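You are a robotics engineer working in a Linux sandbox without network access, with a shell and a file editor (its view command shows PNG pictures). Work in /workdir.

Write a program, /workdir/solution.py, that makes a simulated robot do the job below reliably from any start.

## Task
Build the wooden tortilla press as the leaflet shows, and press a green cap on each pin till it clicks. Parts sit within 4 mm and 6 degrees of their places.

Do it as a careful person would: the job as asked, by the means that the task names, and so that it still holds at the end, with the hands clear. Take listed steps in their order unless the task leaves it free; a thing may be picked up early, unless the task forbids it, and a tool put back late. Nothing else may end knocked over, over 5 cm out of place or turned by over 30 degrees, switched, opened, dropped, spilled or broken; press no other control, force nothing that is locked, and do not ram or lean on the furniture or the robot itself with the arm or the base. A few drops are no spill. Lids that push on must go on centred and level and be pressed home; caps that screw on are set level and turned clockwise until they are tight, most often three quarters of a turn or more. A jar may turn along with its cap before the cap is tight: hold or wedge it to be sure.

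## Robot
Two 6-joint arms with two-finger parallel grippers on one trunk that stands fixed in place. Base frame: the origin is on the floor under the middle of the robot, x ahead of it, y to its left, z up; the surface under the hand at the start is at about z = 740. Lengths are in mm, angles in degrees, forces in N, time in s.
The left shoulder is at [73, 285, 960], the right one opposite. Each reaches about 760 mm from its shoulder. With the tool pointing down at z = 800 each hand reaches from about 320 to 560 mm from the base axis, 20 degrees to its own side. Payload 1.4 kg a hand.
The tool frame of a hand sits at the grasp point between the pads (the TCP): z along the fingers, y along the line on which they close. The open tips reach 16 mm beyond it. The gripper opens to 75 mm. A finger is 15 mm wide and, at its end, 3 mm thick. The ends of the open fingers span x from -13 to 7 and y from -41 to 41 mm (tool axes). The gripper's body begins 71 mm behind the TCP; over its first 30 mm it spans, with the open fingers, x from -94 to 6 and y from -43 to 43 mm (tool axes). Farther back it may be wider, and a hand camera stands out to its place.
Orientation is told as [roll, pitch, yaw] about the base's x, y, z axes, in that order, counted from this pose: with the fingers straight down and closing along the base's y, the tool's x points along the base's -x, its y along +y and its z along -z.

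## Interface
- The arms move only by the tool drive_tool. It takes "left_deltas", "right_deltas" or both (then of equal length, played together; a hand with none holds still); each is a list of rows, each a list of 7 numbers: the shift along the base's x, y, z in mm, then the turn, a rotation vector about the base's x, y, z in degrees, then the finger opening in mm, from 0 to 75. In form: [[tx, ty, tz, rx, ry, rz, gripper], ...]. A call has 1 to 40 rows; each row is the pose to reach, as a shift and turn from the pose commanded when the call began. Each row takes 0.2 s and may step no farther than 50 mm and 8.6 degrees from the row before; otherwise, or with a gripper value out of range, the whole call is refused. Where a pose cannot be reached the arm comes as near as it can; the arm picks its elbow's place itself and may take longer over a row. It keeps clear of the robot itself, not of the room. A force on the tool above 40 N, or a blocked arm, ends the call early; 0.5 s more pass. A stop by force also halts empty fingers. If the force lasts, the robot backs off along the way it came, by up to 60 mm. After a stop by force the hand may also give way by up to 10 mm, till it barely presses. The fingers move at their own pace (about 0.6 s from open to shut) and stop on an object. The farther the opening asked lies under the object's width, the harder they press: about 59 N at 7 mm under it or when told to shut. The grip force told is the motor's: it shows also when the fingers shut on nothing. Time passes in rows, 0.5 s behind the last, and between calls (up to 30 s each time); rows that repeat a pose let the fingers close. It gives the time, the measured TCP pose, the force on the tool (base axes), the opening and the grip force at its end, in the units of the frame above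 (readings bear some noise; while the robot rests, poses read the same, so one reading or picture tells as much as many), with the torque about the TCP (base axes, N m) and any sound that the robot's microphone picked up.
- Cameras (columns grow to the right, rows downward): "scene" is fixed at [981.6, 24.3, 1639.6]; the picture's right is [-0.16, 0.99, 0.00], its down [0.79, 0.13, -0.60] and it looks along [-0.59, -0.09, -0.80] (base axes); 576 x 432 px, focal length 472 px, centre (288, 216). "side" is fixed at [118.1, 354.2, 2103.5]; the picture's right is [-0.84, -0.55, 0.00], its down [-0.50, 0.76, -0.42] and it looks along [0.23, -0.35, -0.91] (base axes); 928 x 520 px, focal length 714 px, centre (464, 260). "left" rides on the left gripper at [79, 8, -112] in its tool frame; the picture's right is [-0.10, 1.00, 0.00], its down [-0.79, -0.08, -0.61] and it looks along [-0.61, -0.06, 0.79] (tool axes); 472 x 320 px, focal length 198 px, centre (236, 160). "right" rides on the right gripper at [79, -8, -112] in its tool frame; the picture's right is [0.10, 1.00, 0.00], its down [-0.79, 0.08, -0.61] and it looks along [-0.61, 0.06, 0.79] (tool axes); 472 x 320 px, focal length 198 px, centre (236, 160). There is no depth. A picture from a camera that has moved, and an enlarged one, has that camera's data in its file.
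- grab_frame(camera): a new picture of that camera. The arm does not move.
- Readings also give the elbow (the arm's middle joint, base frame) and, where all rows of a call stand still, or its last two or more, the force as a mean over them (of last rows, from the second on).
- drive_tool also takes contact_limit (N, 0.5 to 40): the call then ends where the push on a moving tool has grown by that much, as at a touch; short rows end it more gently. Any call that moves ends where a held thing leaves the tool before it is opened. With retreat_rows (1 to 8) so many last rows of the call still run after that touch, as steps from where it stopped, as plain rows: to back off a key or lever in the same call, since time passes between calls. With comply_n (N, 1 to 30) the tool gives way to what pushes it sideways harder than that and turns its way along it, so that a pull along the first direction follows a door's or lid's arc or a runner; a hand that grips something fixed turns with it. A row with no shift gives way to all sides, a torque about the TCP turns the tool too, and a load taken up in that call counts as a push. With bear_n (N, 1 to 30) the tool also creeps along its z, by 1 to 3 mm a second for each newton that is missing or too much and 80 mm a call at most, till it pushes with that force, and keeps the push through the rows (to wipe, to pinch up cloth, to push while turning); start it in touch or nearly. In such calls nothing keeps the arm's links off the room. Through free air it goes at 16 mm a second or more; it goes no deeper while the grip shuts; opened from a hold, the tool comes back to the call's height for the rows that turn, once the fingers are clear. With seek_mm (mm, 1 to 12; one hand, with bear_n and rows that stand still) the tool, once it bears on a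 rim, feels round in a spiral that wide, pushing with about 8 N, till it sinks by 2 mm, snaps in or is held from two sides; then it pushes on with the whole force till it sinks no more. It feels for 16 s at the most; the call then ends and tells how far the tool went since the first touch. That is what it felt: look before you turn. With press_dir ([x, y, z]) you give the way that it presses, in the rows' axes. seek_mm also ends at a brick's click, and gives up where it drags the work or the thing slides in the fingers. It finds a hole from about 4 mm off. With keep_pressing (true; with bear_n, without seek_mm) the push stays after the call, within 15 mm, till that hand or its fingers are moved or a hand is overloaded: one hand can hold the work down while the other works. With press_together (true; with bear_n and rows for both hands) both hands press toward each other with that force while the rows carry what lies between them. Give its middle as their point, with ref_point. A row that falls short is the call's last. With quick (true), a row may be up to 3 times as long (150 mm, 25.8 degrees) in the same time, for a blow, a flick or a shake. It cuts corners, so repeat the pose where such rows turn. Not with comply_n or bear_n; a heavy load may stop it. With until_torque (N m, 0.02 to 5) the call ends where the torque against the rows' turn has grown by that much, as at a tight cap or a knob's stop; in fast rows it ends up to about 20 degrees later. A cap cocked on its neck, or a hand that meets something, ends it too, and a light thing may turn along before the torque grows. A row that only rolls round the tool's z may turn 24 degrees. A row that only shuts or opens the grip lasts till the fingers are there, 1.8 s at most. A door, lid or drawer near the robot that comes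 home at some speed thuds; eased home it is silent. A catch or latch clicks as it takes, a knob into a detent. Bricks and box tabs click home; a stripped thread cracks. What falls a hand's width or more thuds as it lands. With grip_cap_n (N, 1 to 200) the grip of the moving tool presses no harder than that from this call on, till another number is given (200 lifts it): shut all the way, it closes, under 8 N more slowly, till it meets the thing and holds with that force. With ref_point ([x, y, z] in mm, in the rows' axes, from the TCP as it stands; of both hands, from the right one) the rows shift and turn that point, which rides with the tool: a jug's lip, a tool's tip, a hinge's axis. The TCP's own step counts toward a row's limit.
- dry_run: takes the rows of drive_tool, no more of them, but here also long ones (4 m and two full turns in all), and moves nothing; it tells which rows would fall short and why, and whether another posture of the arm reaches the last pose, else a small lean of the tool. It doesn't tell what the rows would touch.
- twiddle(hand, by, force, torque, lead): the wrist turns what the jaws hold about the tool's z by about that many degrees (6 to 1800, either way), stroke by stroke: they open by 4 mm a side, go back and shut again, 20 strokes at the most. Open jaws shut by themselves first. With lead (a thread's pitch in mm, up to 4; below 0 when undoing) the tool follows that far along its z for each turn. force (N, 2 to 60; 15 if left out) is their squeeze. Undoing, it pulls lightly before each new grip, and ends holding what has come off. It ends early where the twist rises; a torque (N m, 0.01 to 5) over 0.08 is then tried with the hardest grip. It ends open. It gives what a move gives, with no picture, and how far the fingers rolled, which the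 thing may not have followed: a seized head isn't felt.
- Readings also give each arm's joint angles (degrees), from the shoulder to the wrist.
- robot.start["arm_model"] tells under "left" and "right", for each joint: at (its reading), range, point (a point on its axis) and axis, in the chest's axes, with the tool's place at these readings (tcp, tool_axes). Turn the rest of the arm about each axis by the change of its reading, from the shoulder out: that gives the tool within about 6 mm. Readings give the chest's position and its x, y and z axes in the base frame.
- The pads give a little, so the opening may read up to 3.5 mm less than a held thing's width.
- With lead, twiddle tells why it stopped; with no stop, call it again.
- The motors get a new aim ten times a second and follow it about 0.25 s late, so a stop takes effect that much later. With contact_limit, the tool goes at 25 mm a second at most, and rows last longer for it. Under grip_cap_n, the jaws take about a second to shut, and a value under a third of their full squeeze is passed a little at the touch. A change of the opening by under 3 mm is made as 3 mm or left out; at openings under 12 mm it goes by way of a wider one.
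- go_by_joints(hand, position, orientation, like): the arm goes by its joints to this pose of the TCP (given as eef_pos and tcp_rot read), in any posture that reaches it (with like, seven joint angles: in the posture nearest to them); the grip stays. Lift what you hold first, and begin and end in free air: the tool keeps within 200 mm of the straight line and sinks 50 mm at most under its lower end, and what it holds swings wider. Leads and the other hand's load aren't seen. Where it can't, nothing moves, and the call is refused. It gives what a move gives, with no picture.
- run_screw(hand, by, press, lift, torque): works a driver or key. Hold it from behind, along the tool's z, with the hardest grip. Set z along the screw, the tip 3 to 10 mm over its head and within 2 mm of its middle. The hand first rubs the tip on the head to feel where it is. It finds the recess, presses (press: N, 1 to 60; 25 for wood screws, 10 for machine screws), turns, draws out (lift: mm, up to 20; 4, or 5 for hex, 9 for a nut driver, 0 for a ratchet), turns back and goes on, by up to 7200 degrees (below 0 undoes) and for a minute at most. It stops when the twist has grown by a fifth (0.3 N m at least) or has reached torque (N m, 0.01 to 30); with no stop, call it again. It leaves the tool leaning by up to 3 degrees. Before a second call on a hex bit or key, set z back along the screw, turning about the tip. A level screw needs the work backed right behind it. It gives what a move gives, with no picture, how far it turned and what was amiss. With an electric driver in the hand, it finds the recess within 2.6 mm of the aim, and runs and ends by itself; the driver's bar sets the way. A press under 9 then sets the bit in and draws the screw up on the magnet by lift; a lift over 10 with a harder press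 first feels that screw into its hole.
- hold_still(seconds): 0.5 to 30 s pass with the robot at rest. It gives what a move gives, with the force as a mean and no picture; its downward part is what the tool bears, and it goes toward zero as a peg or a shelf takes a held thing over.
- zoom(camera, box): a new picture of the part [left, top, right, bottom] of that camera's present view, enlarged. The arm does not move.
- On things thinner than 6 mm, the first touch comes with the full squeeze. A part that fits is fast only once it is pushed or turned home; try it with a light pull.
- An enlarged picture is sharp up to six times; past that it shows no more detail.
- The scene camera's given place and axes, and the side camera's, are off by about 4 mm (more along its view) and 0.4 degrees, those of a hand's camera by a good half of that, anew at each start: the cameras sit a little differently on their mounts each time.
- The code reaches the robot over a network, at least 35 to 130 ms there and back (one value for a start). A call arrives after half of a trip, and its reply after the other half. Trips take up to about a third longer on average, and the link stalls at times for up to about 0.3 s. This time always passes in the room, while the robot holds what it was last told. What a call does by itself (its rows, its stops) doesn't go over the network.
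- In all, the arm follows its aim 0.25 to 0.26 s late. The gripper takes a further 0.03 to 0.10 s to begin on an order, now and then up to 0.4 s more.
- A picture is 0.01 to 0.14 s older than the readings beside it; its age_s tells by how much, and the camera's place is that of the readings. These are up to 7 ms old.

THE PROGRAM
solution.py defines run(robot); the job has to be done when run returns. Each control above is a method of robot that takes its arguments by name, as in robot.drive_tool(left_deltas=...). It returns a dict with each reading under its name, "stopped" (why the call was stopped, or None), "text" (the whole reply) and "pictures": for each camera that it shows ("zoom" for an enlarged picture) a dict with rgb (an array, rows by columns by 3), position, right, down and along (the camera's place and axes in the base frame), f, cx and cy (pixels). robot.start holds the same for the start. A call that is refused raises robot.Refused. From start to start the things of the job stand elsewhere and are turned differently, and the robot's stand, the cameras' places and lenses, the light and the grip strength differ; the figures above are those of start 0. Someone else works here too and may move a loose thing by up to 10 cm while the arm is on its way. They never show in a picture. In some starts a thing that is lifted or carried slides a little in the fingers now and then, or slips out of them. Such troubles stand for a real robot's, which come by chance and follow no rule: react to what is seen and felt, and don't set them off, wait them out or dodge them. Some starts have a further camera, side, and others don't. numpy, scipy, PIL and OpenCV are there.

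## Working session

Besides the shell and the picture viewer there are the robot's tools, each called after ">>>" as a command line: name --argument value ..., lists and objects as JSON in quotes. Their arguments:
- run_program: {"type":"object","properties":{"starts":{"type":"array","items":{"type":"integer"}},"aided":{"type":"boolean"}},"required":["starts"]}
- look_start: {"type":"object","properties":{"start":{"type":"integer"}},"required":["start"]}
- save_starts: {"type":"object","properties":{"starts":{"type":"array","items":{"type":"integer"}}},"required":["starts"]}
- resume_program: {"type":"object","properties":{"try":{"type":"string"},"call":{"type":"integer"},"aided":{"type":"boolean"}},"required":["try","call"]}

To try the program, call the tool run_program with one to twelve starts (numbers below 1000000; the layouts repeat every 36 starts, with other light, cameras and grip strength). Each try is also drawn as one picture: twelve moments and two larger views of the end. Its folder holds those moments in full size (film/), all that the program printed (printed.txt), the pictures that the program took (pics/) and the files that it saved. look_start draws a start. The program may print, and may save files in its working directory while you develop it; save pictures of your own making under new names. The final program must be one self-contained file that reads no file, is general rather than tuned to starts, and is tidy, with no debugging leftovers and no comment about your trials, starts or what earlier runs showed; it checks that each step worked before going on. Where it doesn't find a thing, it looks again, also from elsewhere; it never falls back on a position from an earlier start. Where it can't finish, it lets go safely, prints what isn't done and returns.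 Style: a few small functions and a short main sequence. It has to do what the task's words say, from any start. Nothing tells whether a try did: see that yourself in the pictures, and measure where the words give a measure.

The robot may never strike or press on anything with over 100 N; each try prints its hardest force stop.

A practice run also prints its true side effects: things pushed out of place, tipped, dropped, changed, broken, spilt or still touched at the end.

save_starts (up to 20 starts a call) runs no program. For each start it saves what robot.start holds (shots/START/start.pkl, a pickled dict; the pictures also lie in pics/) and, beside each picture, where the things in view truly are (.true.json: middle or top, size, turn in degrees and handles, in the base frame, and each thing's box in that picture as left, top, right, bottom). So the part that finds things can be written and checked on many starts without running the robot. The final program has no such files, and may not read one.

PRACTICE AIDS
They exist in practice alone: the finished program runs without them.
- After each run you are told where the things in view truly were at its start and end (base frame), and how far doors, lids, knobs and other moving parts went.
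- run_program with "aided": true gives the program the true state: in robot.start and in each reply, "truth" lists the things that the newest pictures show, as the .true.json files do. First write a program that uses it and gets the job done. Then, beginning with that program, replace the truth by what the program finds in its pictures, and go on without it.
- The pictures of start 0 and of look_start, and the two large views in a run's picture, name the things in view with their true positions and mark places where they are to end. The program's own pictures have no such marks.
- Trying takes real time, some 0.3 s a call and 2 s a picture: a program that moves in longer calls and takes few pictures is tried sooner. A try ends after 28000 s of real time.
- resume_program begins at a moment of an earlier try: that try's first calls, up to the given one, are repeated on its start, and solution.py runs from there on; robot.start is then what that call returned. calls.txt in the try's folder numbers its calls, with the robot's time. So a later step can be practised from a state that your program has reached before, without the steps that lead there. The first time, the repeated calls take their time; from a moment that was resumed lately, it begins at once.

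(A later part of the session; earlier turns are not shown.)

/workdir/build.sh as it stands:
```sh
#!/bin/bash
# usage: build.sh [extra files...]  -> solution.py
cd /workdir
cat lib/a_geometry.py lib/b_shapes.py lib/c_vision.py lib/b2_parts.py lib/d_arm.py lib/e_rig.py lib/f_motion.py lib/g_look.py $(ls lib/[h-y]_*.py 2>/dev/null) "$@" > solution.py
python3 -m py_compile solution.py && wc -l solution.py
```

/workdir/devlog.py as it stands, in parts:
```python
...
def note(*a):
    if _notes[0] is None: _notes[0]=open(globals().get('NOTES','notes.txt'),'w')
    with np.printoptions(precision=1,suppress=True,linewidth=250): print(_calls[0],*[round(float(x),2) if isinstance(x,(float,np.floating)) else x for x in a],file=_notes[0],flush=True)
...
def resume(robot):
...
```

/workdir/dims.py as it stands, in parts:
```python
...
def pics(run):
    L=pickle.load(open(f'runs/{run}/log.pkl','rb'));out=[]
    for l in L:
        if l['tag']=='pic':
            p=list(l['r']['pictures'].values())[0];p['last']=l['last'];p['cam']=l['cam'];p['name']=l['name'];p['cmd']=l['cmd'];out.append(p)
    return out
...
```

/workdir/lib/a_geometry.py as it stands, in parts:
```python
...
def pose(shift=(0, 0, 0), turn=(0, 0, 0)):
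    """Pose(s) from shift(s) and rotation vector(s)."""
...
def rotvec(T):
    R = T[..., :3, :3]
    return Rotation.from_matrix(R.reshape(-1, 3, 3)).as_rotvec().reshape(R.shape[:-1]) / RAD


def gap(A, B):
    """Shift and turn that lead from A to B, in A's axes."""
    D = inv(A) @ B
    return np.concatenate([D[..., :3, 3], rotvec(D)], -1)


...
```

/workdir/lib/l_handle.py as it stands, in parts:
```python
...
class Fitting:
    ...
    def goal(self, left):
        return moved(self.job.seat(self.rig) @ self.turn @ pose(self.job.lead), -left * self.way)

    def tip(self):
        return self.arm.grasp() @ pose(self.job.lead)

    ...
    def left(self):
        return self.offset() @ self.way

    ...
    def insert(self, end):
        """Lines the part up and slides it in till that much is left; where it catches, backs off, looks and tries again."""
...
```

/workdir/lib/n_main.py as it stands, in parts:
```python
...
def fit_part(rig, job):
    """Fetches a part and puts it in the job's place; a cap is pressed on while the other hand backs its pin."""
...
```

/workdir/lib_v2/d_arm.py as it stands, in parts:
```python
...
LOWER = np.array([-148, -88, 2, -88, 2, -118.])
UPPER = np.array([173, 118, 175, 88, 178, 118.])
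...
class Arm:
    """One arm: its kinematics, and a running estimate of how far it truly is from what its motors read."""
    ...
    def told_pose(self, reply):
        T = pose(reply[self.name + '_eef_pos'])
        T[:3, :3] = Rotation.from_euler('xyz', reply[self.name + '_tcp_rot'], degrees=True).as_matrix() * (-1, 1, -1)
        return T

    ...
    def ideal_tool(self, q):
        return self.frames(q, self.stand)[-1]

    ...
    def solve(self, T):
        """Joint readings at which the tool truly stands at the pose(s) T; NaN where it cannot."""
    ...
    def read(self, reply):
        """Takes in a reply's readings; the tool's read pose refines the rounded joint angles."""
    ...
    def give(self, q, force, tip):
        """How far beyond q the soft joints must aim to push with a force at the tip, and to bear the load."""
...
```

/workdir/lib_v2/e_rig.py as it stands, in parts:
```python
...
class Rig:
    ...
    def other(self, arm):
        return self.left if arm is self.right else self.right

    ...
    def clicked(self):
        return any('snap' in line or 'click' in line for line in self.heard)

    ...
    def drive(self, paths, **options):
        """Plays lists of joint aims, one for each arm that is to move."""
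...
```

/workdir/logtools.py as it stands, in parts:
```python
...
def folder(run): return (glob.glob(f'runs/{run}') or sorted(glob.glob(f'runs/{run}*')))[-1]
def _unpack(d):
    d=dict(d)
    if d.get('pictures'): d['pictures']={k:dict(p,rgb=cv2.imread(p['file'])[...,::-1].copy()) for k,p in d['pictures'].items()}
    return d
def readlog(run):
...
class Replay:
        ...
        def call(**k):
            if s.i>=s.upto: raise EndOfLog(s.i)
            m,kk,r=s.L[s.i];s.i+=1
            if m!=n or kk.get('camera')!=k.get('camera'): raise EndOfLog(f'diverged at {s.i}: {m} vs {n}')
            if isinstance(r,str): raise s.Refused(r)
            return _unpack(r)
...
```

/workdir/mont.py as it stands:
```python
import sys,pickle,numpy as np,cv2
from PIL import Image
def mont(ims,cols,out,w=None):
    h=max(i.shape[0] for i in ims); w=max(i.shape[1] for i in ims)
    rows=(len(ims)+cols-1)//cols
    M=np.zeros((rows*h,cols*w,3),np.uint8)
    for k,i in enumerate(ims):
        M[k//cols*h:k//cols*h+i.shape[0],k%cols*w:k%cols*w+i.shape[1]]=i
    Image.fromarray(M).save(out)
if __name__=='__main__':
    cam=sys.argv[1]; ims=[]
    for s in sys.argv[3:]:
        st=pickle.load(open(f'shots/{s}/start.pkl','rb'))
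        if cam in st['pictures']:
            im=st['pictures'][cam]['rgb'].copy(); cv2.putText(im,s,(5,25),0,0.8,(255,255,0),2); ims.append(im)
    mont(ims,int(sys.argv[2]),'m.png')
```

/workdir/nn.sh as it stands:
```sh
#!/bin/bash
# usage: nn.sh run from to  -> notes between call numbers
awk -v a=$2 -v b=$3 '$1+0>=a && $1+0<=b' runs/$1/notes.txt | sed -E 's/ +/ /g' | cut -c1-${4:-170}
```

View /workdir/runs/026_start43/film.png

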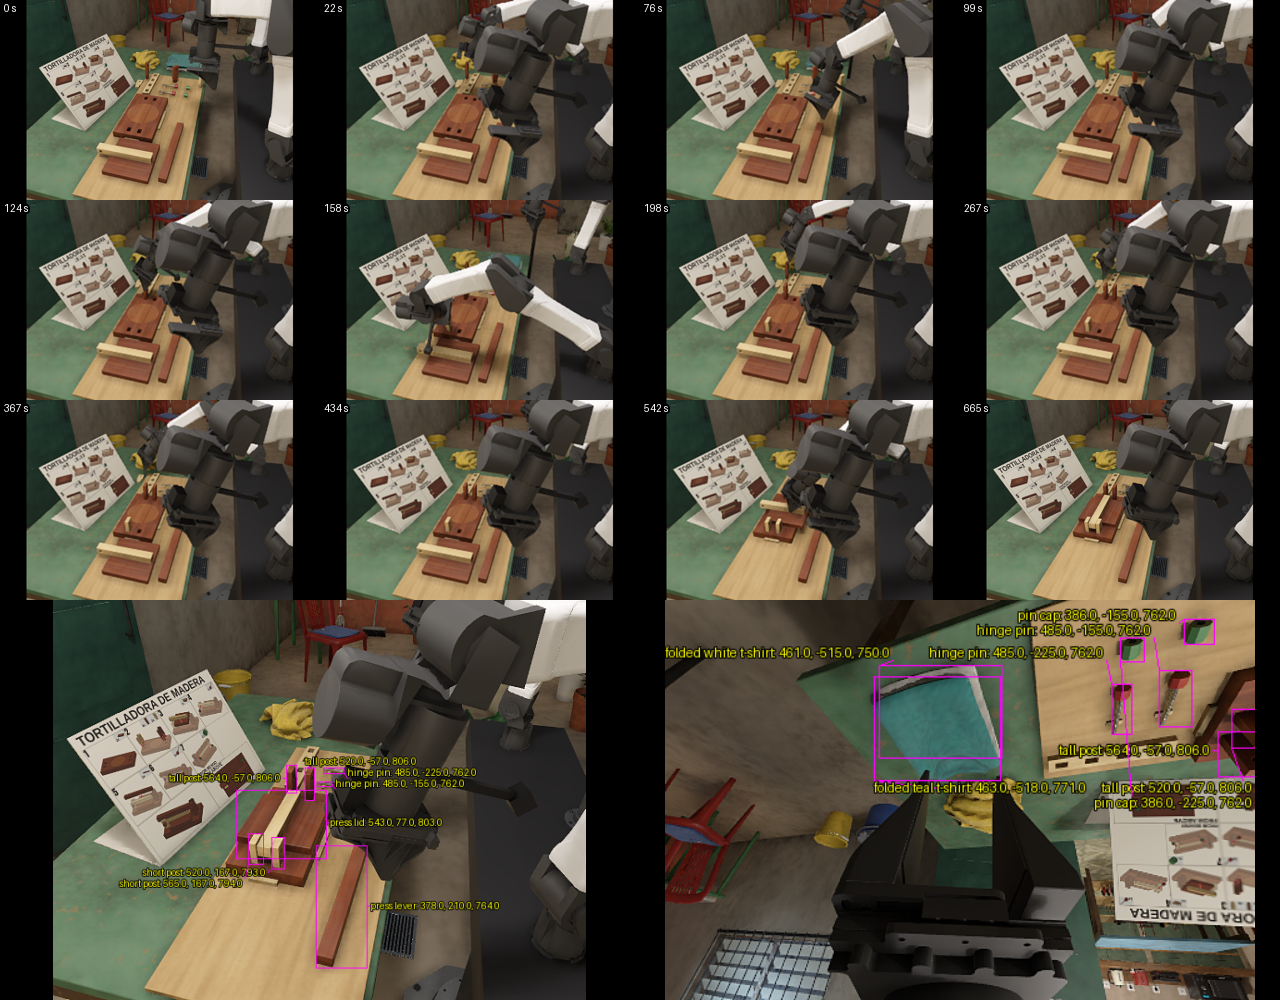

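```bash
cd /workdir; ./nn.sh 026_start43 168 430 210
```

```text
168 CHECKPOINT tall post 233.9
168 JOB short post (-21.8, 112, 41.5) 0
168 plan short post 12.95 -43 [(0, 1, 157), (249, 1, 157), (249, 0, 47), (2, 0, 47)] 14
173 confirm short post 0.8 415 [ 0.7 0.1 -0.1 0.6 -1.8 0.5] [0.1 0.1 0.1 0.1 0.2 0.3]
181 confirm short post 0.34 410 [ -4.1 -2.2 1.4 -7. 5.1 -19.1] [0.1 0.2 0.1 0.3 0.2 0.4]
181 again short post 0.36 248 [ 3.5 -24.4 10.3 27.9 38.8 -21.3] [0.3 0.3 0.3 0.3 0.3 0.3 0.3 0.4 0.3 0.3 0.2 0.3 0.3]
181 SETBACK the short post is not where it should be
181 JOB short post (-21.8, 112, 41.5) 1
185 confirm short post 0.36 402 [ -4.8 -3.7 2.8 -8.7 5.3 -18.5] [0.1 0.2 0.1 0.3 0.2 0.4]
185 again short post 0.44 385 [ -3.6 -5.8 -2.3 -25. 18.5 -19.1] [0.4 0.3 0.3 0.4 0.3 0.3 0.3 0.3 0.4 0.3 0.4 0.3 0.3]
190 short post [0. 0.9 0.4 0.5 0.3 0.2 0.3 0.6 0.6 0.4 0.5 0.2 0.5 0.9 0.9 0.3 0.3] 0.33
190 plan short post 15.09 25 [(0, 1, 57), (131, 1, 57), (131, 1, 52), (251, 1, 52), (251, 0, 34), (1, 0, 34)] 61
195 confirm short post 0.8 427 [-0.6 -0. 0.2 0. 1.4 0.3] [0.1 0.1 0.1 0.1 0.1 0.3]
210 confirm short post 0.39 391 [ 0.5 1.7 -3.1 1.8 -0.3 -0.6] [0.1 0.1 0.1 0.2 0.2 0.5]
210 again short post 0.82 465 [ 0.4 9.5 -1. 26.1 -0.8 0.3] [0.4 0.7 0.2 0.8 0.5 0.4 0.4 0.3 0.5 0.4 0.4 0.3 0.3]
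210 plan short post 13.27 -43 [(0, 1, 79), (265, 1, 79), (265, 0, 48), (2, 0, 48)] 14
210 plan short post 17.51 43 [(0, 1, 57), (131, 1, 57), (131, 1, 52), (251, 1, 52), (251, 0, 34), (1, 0, 34)] 62
210 plan short post 17.9 -43 [(0, 1, 93), (196, 1, 93), (196, 1, 79), (265, 1, 79), (265, 0, 48), (2, 0, 48)] 59
215 confirm short post 0.82 468 [-0.1 0. -0. -0.1 0.2 -0. ] [0.1 0.1 0.1 0.1 0.1 0.3]
226 confirm short post 0.81 438 [-0.1 -0.1 5. 2.9 -0. 0. ] [0.1 0.1 0.1 0.2 0.2 0.3]
226 plan short post 13.21 -43 [(0, 1, 79), (265, 1, 79), (265, 0, 48), (2, 0, 48)] 12
231 confirm short post 0.83 505 [ 0.3 0.1 0.2 0.5 -0.4 0.1] [0.1 0.1 0.1 0.1 0.1 0.3]
233 arrive [-0.3 -1.2 0.1 0.2 0.1 0.8]
234 width 30.7
239 confirm short post 0.48 324 [-2.3 0.3 3.6 2.6 -6.8 6.4] [0.1 0.1 0.2 0.2 0.2 0.4]
239 again short post 0.5 382 [ 17. 3.3 -2.7 7.4 -14.2 1.1] [0.5 0.4 0.5 0.4 0.5 0.3 0.4 0.3 0.5 0.3 0.3 0.4 0.4]
239 SETBACK the short post is not where it should be
239 JOB short post (-21.8, 112, 41.5) 2
239 plan short post 7.31 0 [(0, 1, 208), (162, 1, 208), (162, 0, 35), (1, 0, 35)] 4
243 confirm short post 0.76 139 [ 0.3 3.1 -13.1 2.6 -6.6 1.7] [0.1 0.2 0.9 0.3 0.1 0.5]
258 confirm short post 0.23 287 [ 2.4 -4.4 1.8 1.5 3.3 -0.9] [0.3 0.2 1.2 0.2 0.2 0.7]
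258 again short post 0.83 211 [-6.8 -5.5 -6.4 -1. -1.2 -1.2] [0.2 0.8 0.6 0.7 0.8 0.2 0.2 0.2 0.8 0.8 0.2 0.8 0.8]
258 plan short post 3.58 0 [(0, 0, 35), (1, 0, 35)] 2
263 confirm short post 0.82 360 [-0.5 -0.3 -1.5 0.6 1.8 -0.6] [0.2 0.2 0.2 0.1 0.2 0.4]
265 arrive [ 0.4 0. 0.3 -0. -0.2 0.2]
266 width 31.3
270 confirm short post 0.81 311 [ 0.2 0.1 1.2 0.3 -0.8 -0.7] [0.2 0.1 0.1 0.1 0.2 0.4]
270 plan short post 3.08 0 [(0, 0, 208), (1, 0, 208)] 2
274 confirm short post 0.85 247 [-0.3 0. 0.3 0.4 -0.2 0.4] [0.2 0.1 0.1 0.1 0.2 0.3]
278 confirm short post 0.84 275 [-0.3 0. -0.2 0.1 0.9 -0.1] [0.1 0.1 0.1 0.1 0.2 0.3]
285 lined up False [ 1.1 -0.1 25. -0.1 0.8 -0.1] [ 0. -0. 0.]
286 step [ 1.5 0.3 21.8 -0.2 0.9 0. ]
287 step [ 0.4 0.7 14.3 -0.2 -0. 0.1]
288 step [ 0.4 0.2 7.7 -0.2 -0. -0. ]
289 step [ 0.4 0.4 1.7 -0.1 -0.1 0.1]
290 step [ 0. 0.2 -0.2 -0.2 -0.2 -0. ]
296 confirm short post 0.86 278 [-0.2 -0.7 -0.5 -0. 0.2 0.6] [0.1 0.1 0.1 0.2 0.2 0.3]
296 miss short post [ 0.2 0.2 -0.1 -0.2 -0. 0.7]
297 CHECKPOINT short post 478.4
297 JOB lid (0, 0, 28) 0
297 plan lid 7.62 0 [(0, 0, 49), (10, 0, 49), (10, 0, 6), (1, 0, 6)] 4
302 confirm lid 0.23 954 [ 1.3 -0.8 -0.9 3.5 1.2 0.7] [0.2 0.2 0.4 0.3 0.4 0.1]
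302 again lid 0.26 971 [ 0.4 -2. -5.7 1.4 6. 0.1] [0.2 0.2 0.1 0.1 0.2 0.2 0.1 0.3 0.2 0.1 0.2 0.2 0.1]
302 SETBACK the lid is not where it should be
302 JOB lid (0, 0, 28) 1
306 confirm lid 0.24 955 [-1. -0.4 -2.5 4.9 5.1 2.8] [0.2 0.2 0.3 0.2 0.3 0.1]
306 again lid 0.25 975 [-0.6 -1.1 -1.4 4.8 4. 2.6] [0.2 0.1 0.1 0.2 0.2 0.1 0.1 0.2 0.2 0.2 0.2 0.2 0.1]
312 lid [0. 1. 1. 1. 0.6 1. 0.6 0. 0. 1. 0. 1. 0. 1. 0.5 0. 0. ] 0.46
312 plan lid 7.21 0 [(0, 0, 52), (22, 0, 52), (22, 1, 43), (1, 1, 43)] 4
317 confirm lid 0.85 880 [-0.6 -0.1 -0.2 -0.2 0.7 0. ] [0.1 0.1 0.2 0.1 0.2 0. ]
318 arrive [ 0.8 0.8 0.3 -0.1 0.1 -0.3]
319 width 27.9
323 confirm lid 0.83 719 [ 0.2 0.7 -0.7 0. -0. -0.4] [0.1 0.1 0.1 0.1 0.1 0.1]
323 plan lid 7.13 0 [(0, 0, 54), (22, 0, 54), (22, 1, 43), (1, 1, 43)] 4
328 confirm lid 0.34 621 [ 1.3 -1.9 -2.3 -1. -0.5 0. ] [0.2 0.2 0.2 0.1 0.2 0.1]
328 again lid 0.84 621 [-0.2 -0.8 -8.6 2.7 0.2 0.3] [0.3 0.4 0.6 0.4 0.8 0.3 0.4 0.4 0.4 0.8 0.3 0.8 0.5]
336 confirm lid 0.84 582 [-1. 0.7 -0.6 0.4 0.6 0.4] [0.2 0.1 0.2 0.1 0.2 0.1]
336 plan lid 4.07 0 [(0, 1, 43), (1, 1, 43)] 2
341 confirm lid 0.83 490 [-0.1 0.1 0. -0.1 0.1 -0.2] [0.1 0.1 0.1 0.1 0.1 0.1]
345 arrive [-0.1 -0.6 -0.1 -0. 0.1 0.1]
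346 width 27.9
350 confirm lid 0.81 500 [ 0.7 -0.2 0.5 -0. -0.7 0.2] [0.1 0.1 0.1 0.1 0.1 0.1]
350 plan lid 3.72 0 [(0, 1, 54), (1, 1, 54)] 2
350 SETBACK no free way for the right arm
350 JOB lid (0, 0, 28) 2
350 plan lid 3.72 0 [(0, 1, 54), (1, 1, 54)] 2
350 SETBACK no free way for the right arm
350 JOB lid (0, 0, 28) 3
350 plan lid 3.72 0 [(0, 1, 54), (1, 1, 54)] 2
350 SETBACK no free way for the right arm
350 JOB lid (0, 0, 28) 4
350 plan lid 3.72 0 [(0, 1, 54), (1, 1, 54)] 2
350 SETBACK no free way for the right arm
350 JOB lid (0, 0, 28) 5
350 plan lid 3.72 0 [(0, 1, 54), (1, 1, 54)] 2
350 SETBACK no free way for the right arm
350 JOB lid (0, 0, 28) 6
350 plan lid 3.72 0 [(0, 1, 54), (1, 1, 54)] 2
350 SETBACK no free way for the right arm
350 JOB lid (0, 0, 28) 7
350 plan lid 3.72 0 [(0, 1, 54), (1, 1, 54)] 2
356 confirm lid 0.78 820 [-1. -1.9 -0.8 -2.1 0.7 0.5] [0.1 0.2 0.1 0. 0.1 0.1]
361 confirm lid 0.82 849 [ 0.1 0.4 0.1 0.1 0.3 -0.3] [0.1 0.2 0.1 0. 0.1 0.1]
368 lined up False [ 0.9 0.7 35.2 -0.2 0.7 0.7] [ 0. -0. 0.]
373 confirm lid 0.8 791 [ 0. -0.7 0.2 0.1 0.3 -0.2] [0.1 0.2 0.1 0. 0.1 0. ]
373 step [-1. -2.3 18.4 -0.9 2.4 0.5]
374 step [-0.2 -3.4 2. -0.9 0.8 -0.2]
375 step [-0.9 -1.4 0.6 -0. 0.4 -0. ]
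382 confirm lid 0.84 756 [ 1.8 0.4 1.4 0.2 -0.9 -0.1] [0.1 0.1 0.1 0.1 0.2 0. ]
382 miss lid [-1.2 -2.7 -0.9 -0.2 -0.1 -0.4]
382 miss lid [-1.2 -2.7 -0.9 -0.2 -0.1 -0.4]
382 JOB lid (0, 0, 28) 8
386 confirm lid 0.84 751 [ 0.1 -0. 0.1 -0. -0.1 -0. ] [0.1 0.1 0.1 0.1 0.2 0. ]
386 miss lid [-1.2 -2.7 -0.8 -0.2 -0.2 -0.4]
386 miss lid [-1.2 -2.7 -0.8 -0.2 -0.2 -0.4]
386 plan lid 4.0 0 [(0, 0, 24), (1, 0, 24)] 2
392 confirm lid 0.82 821 [ 0.1 -0. -0.2 0.1 -0.1 0. ] [0.1 0.1 0.2 0.1 0.2 0. ]
396 arrive [ 0.8 0.8 0.9 -0.3 -0.3 -1.2]
397 width 27.9
398 STOPPED stopped in row 9 (left hand): the held thing left the tool; the commanded pose is now the measured one ['time: 608.8', "left joints allow a turn about the tool's z of: [50.0, -30.0]", 'stopped in ro
399 SETBACK stopped in row 9 (left hand): the held thing left the tool; the commanded pose is now the measured one
399 JOB lid (0, 0, 28) 9
406 confirm lid 0.27 925 [-2.3 -2.6 5. -0.9 -0.2 1.1] [0.2 0.1 0.3 0.1 0.2 0.1]
406 again lid 0.32 873 [-4. -7.4 10.1 -6.2 10.7 0.9] [0.3 0.3 0.3 0.2 0.3 0.2 0.3 0.3 0.3 0.3 0.3 0.3 0.3]
412 lid [0. 0.6 0. 0. 0. 0. 0.6 0. 0. 0. 0. 0. 0. 0. 0. 0. 0. ] 0.0
417 lid [ 0. 0. 0. 0. 0.4 -0. 0. -0. 0. 0. 0. 0. 0. 0.4 0.4 0. 0. 0. 0. 0. 0. 0. 0. 0. 0. 0. 0. 0. 0. 0. 0.4 0. 0. ] 0.4
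422 lid [ 0. 0. 0. 0.3 0. 0. 0. 0. 0. 0. 0. 0. 0. 0. 0. 0. 0. 0. 0. 0. 0. 0. 0. 0. -0. 0. 0. 0. 0. 0. 0. 0. 0. ] 0.0
422 lid [ 0. 0. 0. 0.3 0. 0. 0. 0. 0. 0. 0. 0. 0. 0. 0. 0. 0. 0. 0. 0. 0. 0. 0. 0. -0. 0. 0. 0. 0. 0. 0. 0. 0. ] 0.0
426 lid [0. 0.2 0. 0. 0. 0. 0. 0. 0. 0. 0. 0. 0. 0. 0. 0. 0. 0. 0. 0. 0. 0. 0. 0. 0. 0. 0. 0. 0. 0. 0. 0. 0. ] 0.0
426 SETBACK the lid is not to be found
426 GAVE UP the lid could not be fitted
428 END
```

```bash
cd /workdir; cat ck.py; ./nn.sh 026_start75 100 140 230 | grep -v "JOB\|no way"; echo; for r in 47 77 45; do echo == $r; grep -B7 -A1 "STOPPED" runs/026_start$r/notes.txt | sed -E 's/ +/ /g' | cut -c1-130 | head -24; done
```

```text
exec(open('load.py').read())
import gzip
_G=globals()
class _U(pickle.Unpickler):
    def persistent_load(s,n): return _G.get(n)
def loadck(run,i=-1):
    fs=sorted(glob.glob(folder(run)+'/ck_*.pkl'),key=lambda f:float(f.split('ck_')[1].split('_')[0]));return _U(gzip.open(fs[i])).load()
def commanded(rig,arm,k):
    D=np.array(k[arm.name+'_deltas']);C=arm.ideal_tool(arm.aim);return pose(C[:3,3]+D[:,:3])@pose(turn=D[:,3:6])@pose(turn=rotvec(C))
102 lined up False [ 0.1 0.1 25.6 -0.3 -1.3 0.2] [ 0. -0. 0.]
103 step [ 1.2 0.2 18.3 -0.3 -1.2 0.1]
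104 step [ 0.2 0.9 10. -0. -0.1 -0. ]
105 step [ 0.6 0.9 3.4 0.1 -0.4 -0. ]
106 step [ 0.6 1. 0.8 0. -0.3 -0. ]
107 step [ 0.5 0.5 -0. -0. -0.2 0. ]
113 confirm short post 0.88 324 [ 0.4 -1.6 -0.8 -0.1 -0.4 -0.1] [0.2 0.1 0.1 0.1 0.5 0.4]
113 miss short post [ 0.7 -0.4 0.1 -0.1 -0.7 -0.1]
114 CHECKPOINT short post 161.5
114 plan tall post 15.87 35 [(0, 1, 56), (276, 1, 56), (276, 0, 79), (102, 0, 79), (102, 1, 34), (1, 1, 34)] 75
114 plan tall post 16.78 43 [(0, 1, 62), (276, 1, 62), (276, 0, 79), (102, 0, 79), (102, 1, 34), (1, 1, 34)] 90
118 confirm tall post 0.86 478 [-0.6 -0. -0.1 -0.1 0.3 -0. ] [0.2 0.1 0.1 0.1 0.2 0.4]
121 arrive [ 0.1 0.3 0.3 -0. -0.6 0. ]
122 STOPPED stopped in row 3 (right hand): the held thing left the tool; the commanded pose is now the measured one ['time: 178.7', "right joints allow a turn about the tool's z of: [40.0, -30.0]", 'stopped in row 3 (right hand): 
123 SETBACK stopped in row 3 (right hand): the held thing left the tool; the commanded pose is now the measured one
129 confirm tall post 0.35 545 [-1.4 -1. -2.4 -1. 4.3 0.1] [0.2 0.1 0.1 0.1 0.2 0.5]
129 again tall post 0.39 502 [ 2.5 -10.9 2.1 -8.4 2.5 -0.1] [0.3 0.3 0.4 0.4 0.3 0.4 0.3 0.4 0.3 0.3 0.3 0.3 0.4]
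135 tall post [0. 0.9 0.3 0.4 0.4 0.3 0.5 0.4 0.3 0.3 0.3 0.3 0.6 0.9 0.9 0.3 0.3] 0.34
135 GAVE UP the tall post could not be fitted
136 END

== 47
882 push 3 [ 1. -0.9 -0.2 -0.2 -0.3 0.2] [-1.7, 0.4, 0.2] [-5.4, 1.3, 0.0] False
883 push 5 [ 0.4 -0.2 -1. -0.1 -0.1 0.1] [1.2, 2.3, -0.5] [-4.8, 1.0, 0.3] False
884 push 7 [-0.1 0. -1.1 -0.1 -0. 0.1] [7.6, -0.6, -0.6] [-6.9, -0.1, 0.9] False
885 push 9 [-0.8 -0.1 -1.7 0. 0.1 -0.1] [9.9, 0.5, -0.8] [-9.4, 0.2, 0.7] False
886 push 11 [-1.6 -0. -1.7 0.1 0.3 -0.3] [11.0, 1.0, -0.3] [-10.6, -0.2, 0.7] False
887 push 13 [-2. 0.1 -2. 0.1 0.4 -0.3] [10.3, 0.8, -0.4] [-13.1, 0.7, 1.4] False
888 push 15 [-2.1 -0.4 -2.5 0.2 0.2 0. ] [14.2, 1.1, -0.6] [-16.3, 1.3, 1.0] False
889 STOPPED stopped in row 3 (left hand): the arm was blocked; the commanded pose is now the measured one ['time: 1045.6', "left j
891 SETBACK stopped in row 3 (left hand): the arm was blocked; the commanded pose is now the measured one
--
922 step [ 3.5 -0.8 0.1 0.3 -0.1 0.3]
923 push 3 [ 1.4 -0.9 -1.6 0.5 0.4 -0.3] [1.7, 0.1, 0.9] [-4.5, 0.3, -0.1] False
924 push 5 [ 1.1 -0.7 -1.8 0.6 0.4 -0.1] [8.7, -1.8, 0.2] [-5.1, -0.5, -0.1] False
925 push 7 [ 0.5 -0.8 -2.1 0.7 0.4 0.1] [11.3, -1.2, -0.3] [-6.9, -0.4, 1.5] False
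926 push 9 [-0.8 -0.7 -2.3 0.8 0.6 -0.2] [10.7, -0.2, -0.1] [-9.4, 0.1, 0.5] False
927 push 11 [-1.1 -0.9 -2.8 0.8 0.5 0.1] [14.6, 0.0, 0.3] [-13.0, 1.1, 1.5] False
928 push 13 [-1.4 -0.9 -3. 0.8 0.4 0.2] [17.2, -1.1, -0.4] [-14.1, 0.8, 1.7] False
929 STOPPED stopped in row 3 (left hand): the arm was blocked; the commanded pose is now the measured one ['time: 1101.7', "left j
931 SETBACK stopped in row 3 (left hand): the arm was blocked; the commanded pose is now the measured one
--
962 push 5 [ 1.2 -0.6 -1. 0.2 0.2 0. ] [6.4, 0.2, -0.9] [-5.4, 0.7, -0.1] False
963 push 7 [ 0.7 -0.5 -1.5 0.4 0.2 0.1] [8.9, -0.8, -0.1] [-8.6, 3.2, 2.1] False
964 push 9 [ 0.1 -0.2 -1.7 0.4 0.3 0.1] [11.6, -0.9, 0.7] [-7.5, 0.0, -0.6] False
965 push 11 [-0.8 -0.4 -2.2 0.5 0.4 0.1] [10.8, 0.3, -0.4] [-11.0, 0.9, 0.3] False
== 77
734 push 3 [1.5 2.9 1.7 0. 0.1 0.1] [2.1, 0.1, -0.7] [-1.3, 0.8, 1.5] False
735 push 5 [ 0.9 2.7 1.4 -0. 0.2 0.2] [4.5, 0.3, -1.2] [-5.0, 0.4, 1.1] False
736 push 7 [ 0.3 2.6 1.4 -0.1 0.3 0.2] [5.9, 0.5, -1.4] [-6.6, 0.3, 1.6] False
737 push 9 [-0.2 2.1 1.2 -0.1 0.4 0.2] [9.1, 0.5, -1.5] [-9.0, -0.8, 1.8] False
738 push 11 [-0.7 1.6 1. -0.2 0.4 0.1] [12.1, -0.3, -0.8] [-11.1, -1.8, 0.8] False
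739 push 13 [-1.3 1.8 0.6 -0.2 0.5 0.1] [11.4, 0.8, 0.3] [-13.9, -2.0, 0.4] False
740 TEXT ['heard: snap']
740 STOPPED stopped in row 3 (right hand): the arm was blocked; the commanded pose is now the measured one ['time: 831.3', "left j
742 SETBACK stopped in row 3 (right hand): the arm was blocked; the commanded pose is now the measured one
== 45
575 push 3 [ 0.8 0.4 -1.5 -0.3 0.3 0.7] [4.7, 3.3, -1.4] [-6.7, -7.7, -1.2] False
576 push 5 [ 0.1 1.1 -1.7 -0.3 0.3 0.6] [6.1, 0.6, -0.2] [-7.8, -6.8, 0.4] False
577 push 7 [-0.2 1.6 -1.7 -0.2 0.3 0.6] [8.7, 1.2, 0.7] [-10.1, -5.9, -0.6] False
578 push 9 [-0.3 2.7 -1.4 -0. 0.2 0.6] [12.1, 2.6, -0.9] [-5.8, 5.9, 1.7] False
579 push 11 [-0.7 3.3 -1.4 -0. 0.2 0.7] [15.0, 1.8, 0.2] [-11.7, -0.2, 1.0] False
580 push 13 [-1.6 3.4 -2.1 -0.1 0.2 0.8] [13.3, 2.2, -0.5] [-14.4, -5.7, -0.1] False
581 TEXT ['heard: snap']
581 STOPPED stopped in row 3 (right hand): the arm was blocked; the commanded pose is now the measured one ['time: 687.7', "left j
583 SETBACK stopped in row 3 (right hand): the arm was blocked; the commanded pose is now the measured one
```

```bash
cd /workdir; cat > t26.py <<'E'
exec(open('load.py').read())
# commanded vs measured pose in the push calls
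for run in sys.argv[1:]:
    start,L=readlog(run);arms={n:Arm(n,start) for n in('left','right')};C={n:a.told_pose(start) for n,a in arms.items()};prev=start
    pushes={int(l.split()[0]):l.split()[2] for l in open(folder(run)+'/notes.txt') if ' push ' in l}
    for i,(n,k,r) in enumerate(L,1):
        if isinstance(r,str): continue
        out=[]
        for h,a in arms.items():
            if n=='go_by_joints' and k['hand']==h: C[h]=a.told_pose({h+'_eef_pos':k['position'],h+'_tcp_rot':k['orientation']})
            if h+'_deltas' in k:
                D=np.array(k[h+'_deltas'][-1]);C[h]=pose(C[h][:3,3]+D[:3])@pose(turn=D[3:6])@pose(turn=rotvec(C[h]));g=gap(a.told_pose(r),C[h]);m=gap(a.told_pose(prev),a.told_pose(r))
                out.append(f'{h[0]} off {norm(g[:3]):.1f}mm {norm(g[3:]):.1f}deg moved {norm(m[:3]):.1f} F {norm(r[h+"_force"]):.0f}')
                if r['stopped']: C[h]=a.told_pose(r)
        if 'left_eef_pos' in r: prev=r
        nxt=L[i][2] if i<len(L) and not isinstance(L[i][2],str) else {}
        if r.get('stopped') and 'block' in r['stopped'] or (nxt.get('stopped') and 'block' in nxt['stopped']) or (i in pushes and float(pushes[i])>=15): print(run[-2:],i,pushes.get(i),out,(r['stopped'] or '')[:32])
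E
python3 t26.py 026_start47 026_start77 026_start45 026_start42 | cut -c1-200; python3 - <<'E'
import sys;sys.path.insert(0,'/workdir')
import os;os.chdir('/workdir')
from logtools import *
s,L=readlog('026_start47');print(L[888][2]['text'])
E
```

```text
47 827 15 ['l off 81.4mm 19.9deg moved 1.9 F 21', 'r off 91.5mm 17.3deg moved 0.6 F 15'] 
47 888 15 ['l off 109.7mm 20.3deg moved 1.3 F 16', 'r off 64.2mm 18.3deg moved 1.0 F 14'] 
47 889 None ['l off 132.2mm 24.0deg moved 7.0 F 3', 'r off 76.1mm 21.9deg moved 3.6 F 1'] stopped in row 3 (left hand): th
47 928 13 ['l off 100.2mm 17.8deg moved 1.1 F 14', 'r off 55.7mm 15.6deg moved 0.4 F 17'] 
47 929 None ['l off 122.1mm 21.6deg moved 6.1 F 2', 'r off 67.1mm 19.1deg moved 3.0 F 3'] stopped in row 3 (left hand): th
47 967 15 ['l off 103.9mm 18.4deg moved 1.1 F 15', 'r off 63.1mm 17.7deg moved 0.4 F 18'] 
47 968 17 ['l off 117.4mm 20.8deg moved 1.3 F 18', 'r off 70.8mm 20.2deg moved 0.5 F 20'] 
47 969 None ['l off 140.4mm 24.5deg moved 8.9 F 2', 'r off 83.0mm 24.0deg moved 4.2 F 4'] stopped in row 3 (left hand): th
47 1001 15 ['l off 102.4mm 18.2deg moved 1.2 F 16', 'r off 62.8mm 17.8deg moved 0.8 F 16'] 
47 1002 17 ['l off 116.3mm 20.6deg moved 0.9 F 19', 'r off 70.9mm 20.2deg moved 0.5 F 19'] 
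47 1003 19 ['l off 129.9mm 23.0deg moved 1.0 F 20', 'r off 77.2mm 22.6deg moved 2.0 F 22'] 
47 1004 None ['l off 152.0mm 26.6deg moved 8.0 F 2', 'r off 90.9mm 26.1deg moved 4.6 F 4'] stopped in row 3 (left hand): th
77 739 13 ['l off 63.2mm 15.7deg moved 0.7 F 11', 'r off 100.1mm 19.1deg moved 1.2 F 14'] 
77 740 None ['l off 75.2mm 18.7deg moved 2.7 F 3', 'r off 121.2mm 22.9deg moved 5.6 F 1'] stopped in row 3 (right hand): t
77 796 15 ['l off 71.3mm 12.8deg moved 0.4 F 14', 'r off 66.5mm 18.1deg moved 0.4 F 21'] 
77 797 17 ['l off 80.9mm 14.5deg moved 0.5 F 15', 'r off 74.4mm 21.1deg moved 0.8 F 19'] 
77 798 19 ['l off 90.5mm 16.3deg moved 0.4 F 17', 'r off 82.6mm 23.5deg moved 0.6 F 19'] 
77 799 21 ['l off 100.2mm 18.1deg moved 0.3 F 20', 'r off 89.4mm 25.7deg moved 1.6 F 24'] 
77 800 15.75 ['l off 75.7mm 13.6deg moved 1.8 F 15', 'r off 71.0mm 19.4deg moved 1.3 F 21'] 
45 580 13 ['l off 49.1mm 15.1deg moved 1.3 F 13', 'r off 108.4mm 17.9deg moved 1.6 F 15'] 
45 581 None ['l off 57.8mm 18.2deg moved 2.4 F 2', 'r off 132.7mm 21.7deg moved 7.2 F 3'] stopped in row 3 (right hand): t
45 637 15 ['l off 65.0mm 15.3deg moved 0.5 F 15', 'r off 79.0mm 18.6deg moved 1.9 F 20'] 
42 667 15 ['l off 79.8mm 20.0deg moved 0.7 F 16', 'r off 85.9mm 17.5deg moved 0.8 F 15'] 
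42 668 17 ['l off 87.2mm 22.1deg moved 3.3 F 18', 'r off 97.2mm 19.8deg moved 0.7 F 17'] 
42 746 15 ['l off 78.8mm 15.3deg moved 0.9 F 15', 'r off 53.3mm 17.6deg moved 0.3 F 16'] 
42 747 17 ['l off 89.2mm 17.3deg moved 0.7 F 17', 'r off 59.0mm 19.7deg moved 1.6 F 22'] 
42 748 19 ['l off 99.6mm 19.3deg moved 0.8 F 18', 'r off 66.0mm 21.9deg moved 1.6 F 20'] 
time: 1045.6
left_eef_pos: [498.9, -200.1, 858.9]
left_tcp_rot: [80.7, 2.2, -167.9]
left_force: [0.9, -2.5, -0.1]
left_moment: [0.02, 0.02, 0.06]
left_width: 20.6
left_finger_force: 53.0
left_joint angles: [44.1, 62.8, 0.0, 87.2, -48.9, 57.0, -98.3]
left_elbow: [243.0, 123.0, 1081.1]
right_eef_pos: [590.0, -216.4, 839.9]
right_tcp_rot: [61.9, -12.9, -25.4]
right_force: [1.1, -0.1, -0.6]
right_moment: [0.02, 0.02, 0.01]
right_width: 19.4
right_finger_force: 53.0
right_joint angles: [-7.0, 53.6, 0.0, 82.1, 4.8, 36.5, 31.2]
right_elbow: [290.9, -328.0, 1116.2]
left joints allow a turn about the tool's z of: [10.0, -210.0]
right joints allow a turn about the tool's z of: [80.0, -150.0]
chest position: [0.0, 0.1, 960.0]
chest axes: [[1.0, 0.0002, 0.0], [-0.0002, 1.0, 0.0], [0.0, 0.0, 1.0]]
stops so far: 1
stopped in row 3 (left hand): the arm was blocked; the commanded pose is now the measured one
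```

```bash
cd /workdir; grep CHECKPOINT runs/026_start47/notes.txt | tail -3; cat > xh.py <<'E'
def press(fitting, other, backing):
    rig, arm = fitting.rig, fitting.arm
    def ramp(step,rows,top=31,**opt):
        backed = other.solve(other.tool);last=None
        try:
            for force in list(np.arange(3,top,step))+[20,12,6,0]:
                q = arm.solve(fitting.goal(fitting.left()) @ inv(fitting.tip()))
                aims = {arm: q + arm.give(q, force * fitting.way, fitting.tip()), other: backed + other.give(backed, -1.05 * force * fitting.way, backing)}
                aims={h:np.clip(a,LOWER+3,UPPER-3) for h,a in aims.items()}
                off=[round(norm((h.ideal_tool(a)-h.ideal_tool(h.q))[:3,3])) for h,a in aims.items()]
                r=rig.drive({hand: np.linspace(hand.aim, aim, rows+1)[1:] for hand, aim in aims.items()},**opt)
                if force>top-1.01*step: last=force,off,r[arm.name+'_force'],r[other.name+'_force']
            note('MODE',step,rows,opt,'ok',last,rig.clicked())
        except Setback as e: note('MODE',step,rows,opt,'stop',force,off,e,rig.clicked())
    ramp(1,3);ramp(2,12);ramp(.5,1);ramp(6,3);ramp(2,1);ramp(2,3,quick=True);ramp(2,3,comply_n=30);ramp(2,3)
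    raise KeyboardInterrupt
def run(robot):
    rig=resume(robot)
    try: fit_part(rig,rig.jobs[9])
    except KeyboardInterrupt: pass
E
./build.sh xh.py devlog.py
```

```text
759 CHECKPOINT pin 866.9
842 CHECKPOINT cap 974.9
1016 CHECKPOINT cap 1207.6
1812 solution.py
```

>>> resume_program --try "026_start47" --call 842 --aided true

```text
start 47: the program ran to its end; ended at 1174 s after 152 calls; force stops 0; side effects: tp pin0 is still touched; tp cap1 is still touched; picture: runs/027_start47/film.png
truly, at the start (base frame, mm): short post middle [339.0, -207.0, 789.0], turned -14.0 degrees; short post middle [695.0, -513.0, 747.0], turned -141.0 degrees; tall post middle [347.0, -300.0, 802.0], turned -132.0 degrees; tall post middle [655.0, -299.0, 790.0], turned -130.0 degrees; press lid middle [570.0, 212.0, 775.0], turned 10.0 degrees; press lever middle [391.0, 92.0, 764.0], turned 93.0 degrees; hinge pin middle [485.0, -305.0, 762.0], turned -90.0 degrees; hinge pin middle [485.0, -375.0, 762.0], turned -90.0 degrees; pin cap middle [386.0, -305.0, 762.0], turned -90.0 degrees; pin cap middle [386.0, -375.0, 762.0], turned -90.0 degrees; tortilla press work board middle [477.0, -95.0, 753.0], turned -90.0 degrees; press bed middle [542.0, -95.0, 766.0], turned -90.0 degrees
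truly, at the end (base frame, mm): short post middle [564.0, 17.0, 793.0], turned 90.0 degrees; short post middle [521.0, 17.0, 793.0], turned -90.0 degrees; tall post middle [564.0, -208.0, 807.0], turned -90.0 degrees; tall post middle [521.0, -207.0, 806.0], turned -91.0 degrees; press lid middle [542.0, -70.0, 803.0], turned -90.0 degrees; press lever middle [543.0, -85.0, 838.0], turned -90.0 degrees; hinge pin middle [542.0, -209.0, 838.0], turned -93.0 degrees; hinge pin middle [542.0, 18.0, 812.0], turned -90.0 degrees; pin cap middle [583.0, 18.0, 812.0], turned -90.0 degrees; pin cap middle [584.0, -211.0, 839.0], turned -91.0 degrees; press bed middle [542.0, -95.0, 766.0], turned -90.0 degrees; tortilla press work board middle [477.0, -95.0, 753.0], turned -90.0 degrees; leaflet middle [836.0, -192.0, 873.0], turned -82.0 degrees
```

```bash
cd /workdir; grep -E "MODE|brace|TEXT" runs/027_start47/notes.txt | cut -c1-200
```

```text
855 brace left 5.1 [ 0.2 -0.9 -0.3] [-0.  -0.3  0.9] [  45.    59.3   87.5  -39.2   58.9 -103.2]
901 MODE 1 3 {} stop 16 [70, 118] stopped in row 3 (left hand): the arm was blocked; the commanded pose is now the measured one True
910 TEXT ['heard: snap']
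912 MODE 2 12 {} stop 19 [83, 141] stopped in row 12 (left hand): the arm was blocked; the commanded pose is now the measured one True
943 MODE 0.5 1 {} stop 17.0 [75, 125] stopped in row 1 (left hand): the arm was blocked; the commanded pose is now the measured one True
949 MODE 6 3 {} stop 21 [91, 158] stopped in row 3 (left hand): the arm was blocked; the commanded pose is now the measured one True
961 MODE 2 1 {} stop 21 [91, 156] stopped in row 1 (left hand): the arm was blocked; the commanded pose is now the measured one True
972 MODE 2 3 {'quick': True} stop 19 [83, 141] stopped in row 3 (left hand): the arm was blocked; the commanded pose is now the measured one True
983 MODE 2 3 {'comply_n': 30} stop 19 [83, 141] stopped in row 3 (left hand): the arm was blocked; the commanded pose is now the measured one True
994 MODE 2 3 {} stop 19 [83, 141] stopped in row 3 (left hand): the arm was blocked; the commanded pose is now the measured one True
```

```bash
cd /workdir; cat > pics.py <<'E'
import sys
from logtools import *
from mont import mont
# usage: pics.py run cols call...   montage of the pictures of these calls
s,L=readlog(sys.argv[1]);ims=[]
for a in sys.argv[3:]:
    lo,hi=(a.split('-')*2)[:2]
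    for i in range(int(lo),int(hi)+1):
        r=L[i-1][2]
        for k,p in ({} if isinstance(r,str) else r.get('pictures') or {}).items():
            im=cv2.imread(p['file'])[...,::-1];im=cv2.resize(im,(400,int(400*im.shape[0]/im.shape[1]))).copy();cv2.putText(im,f'{i} {L[i-1][1].get("camera")}',(4,18),0,.6,(255,255,0),2);ims.append(im)
mont(ims,int(sys.argv[2]),'m.png')
E
python3 pics.py 026_start75 4 115-135
```

```text
(no output)
```

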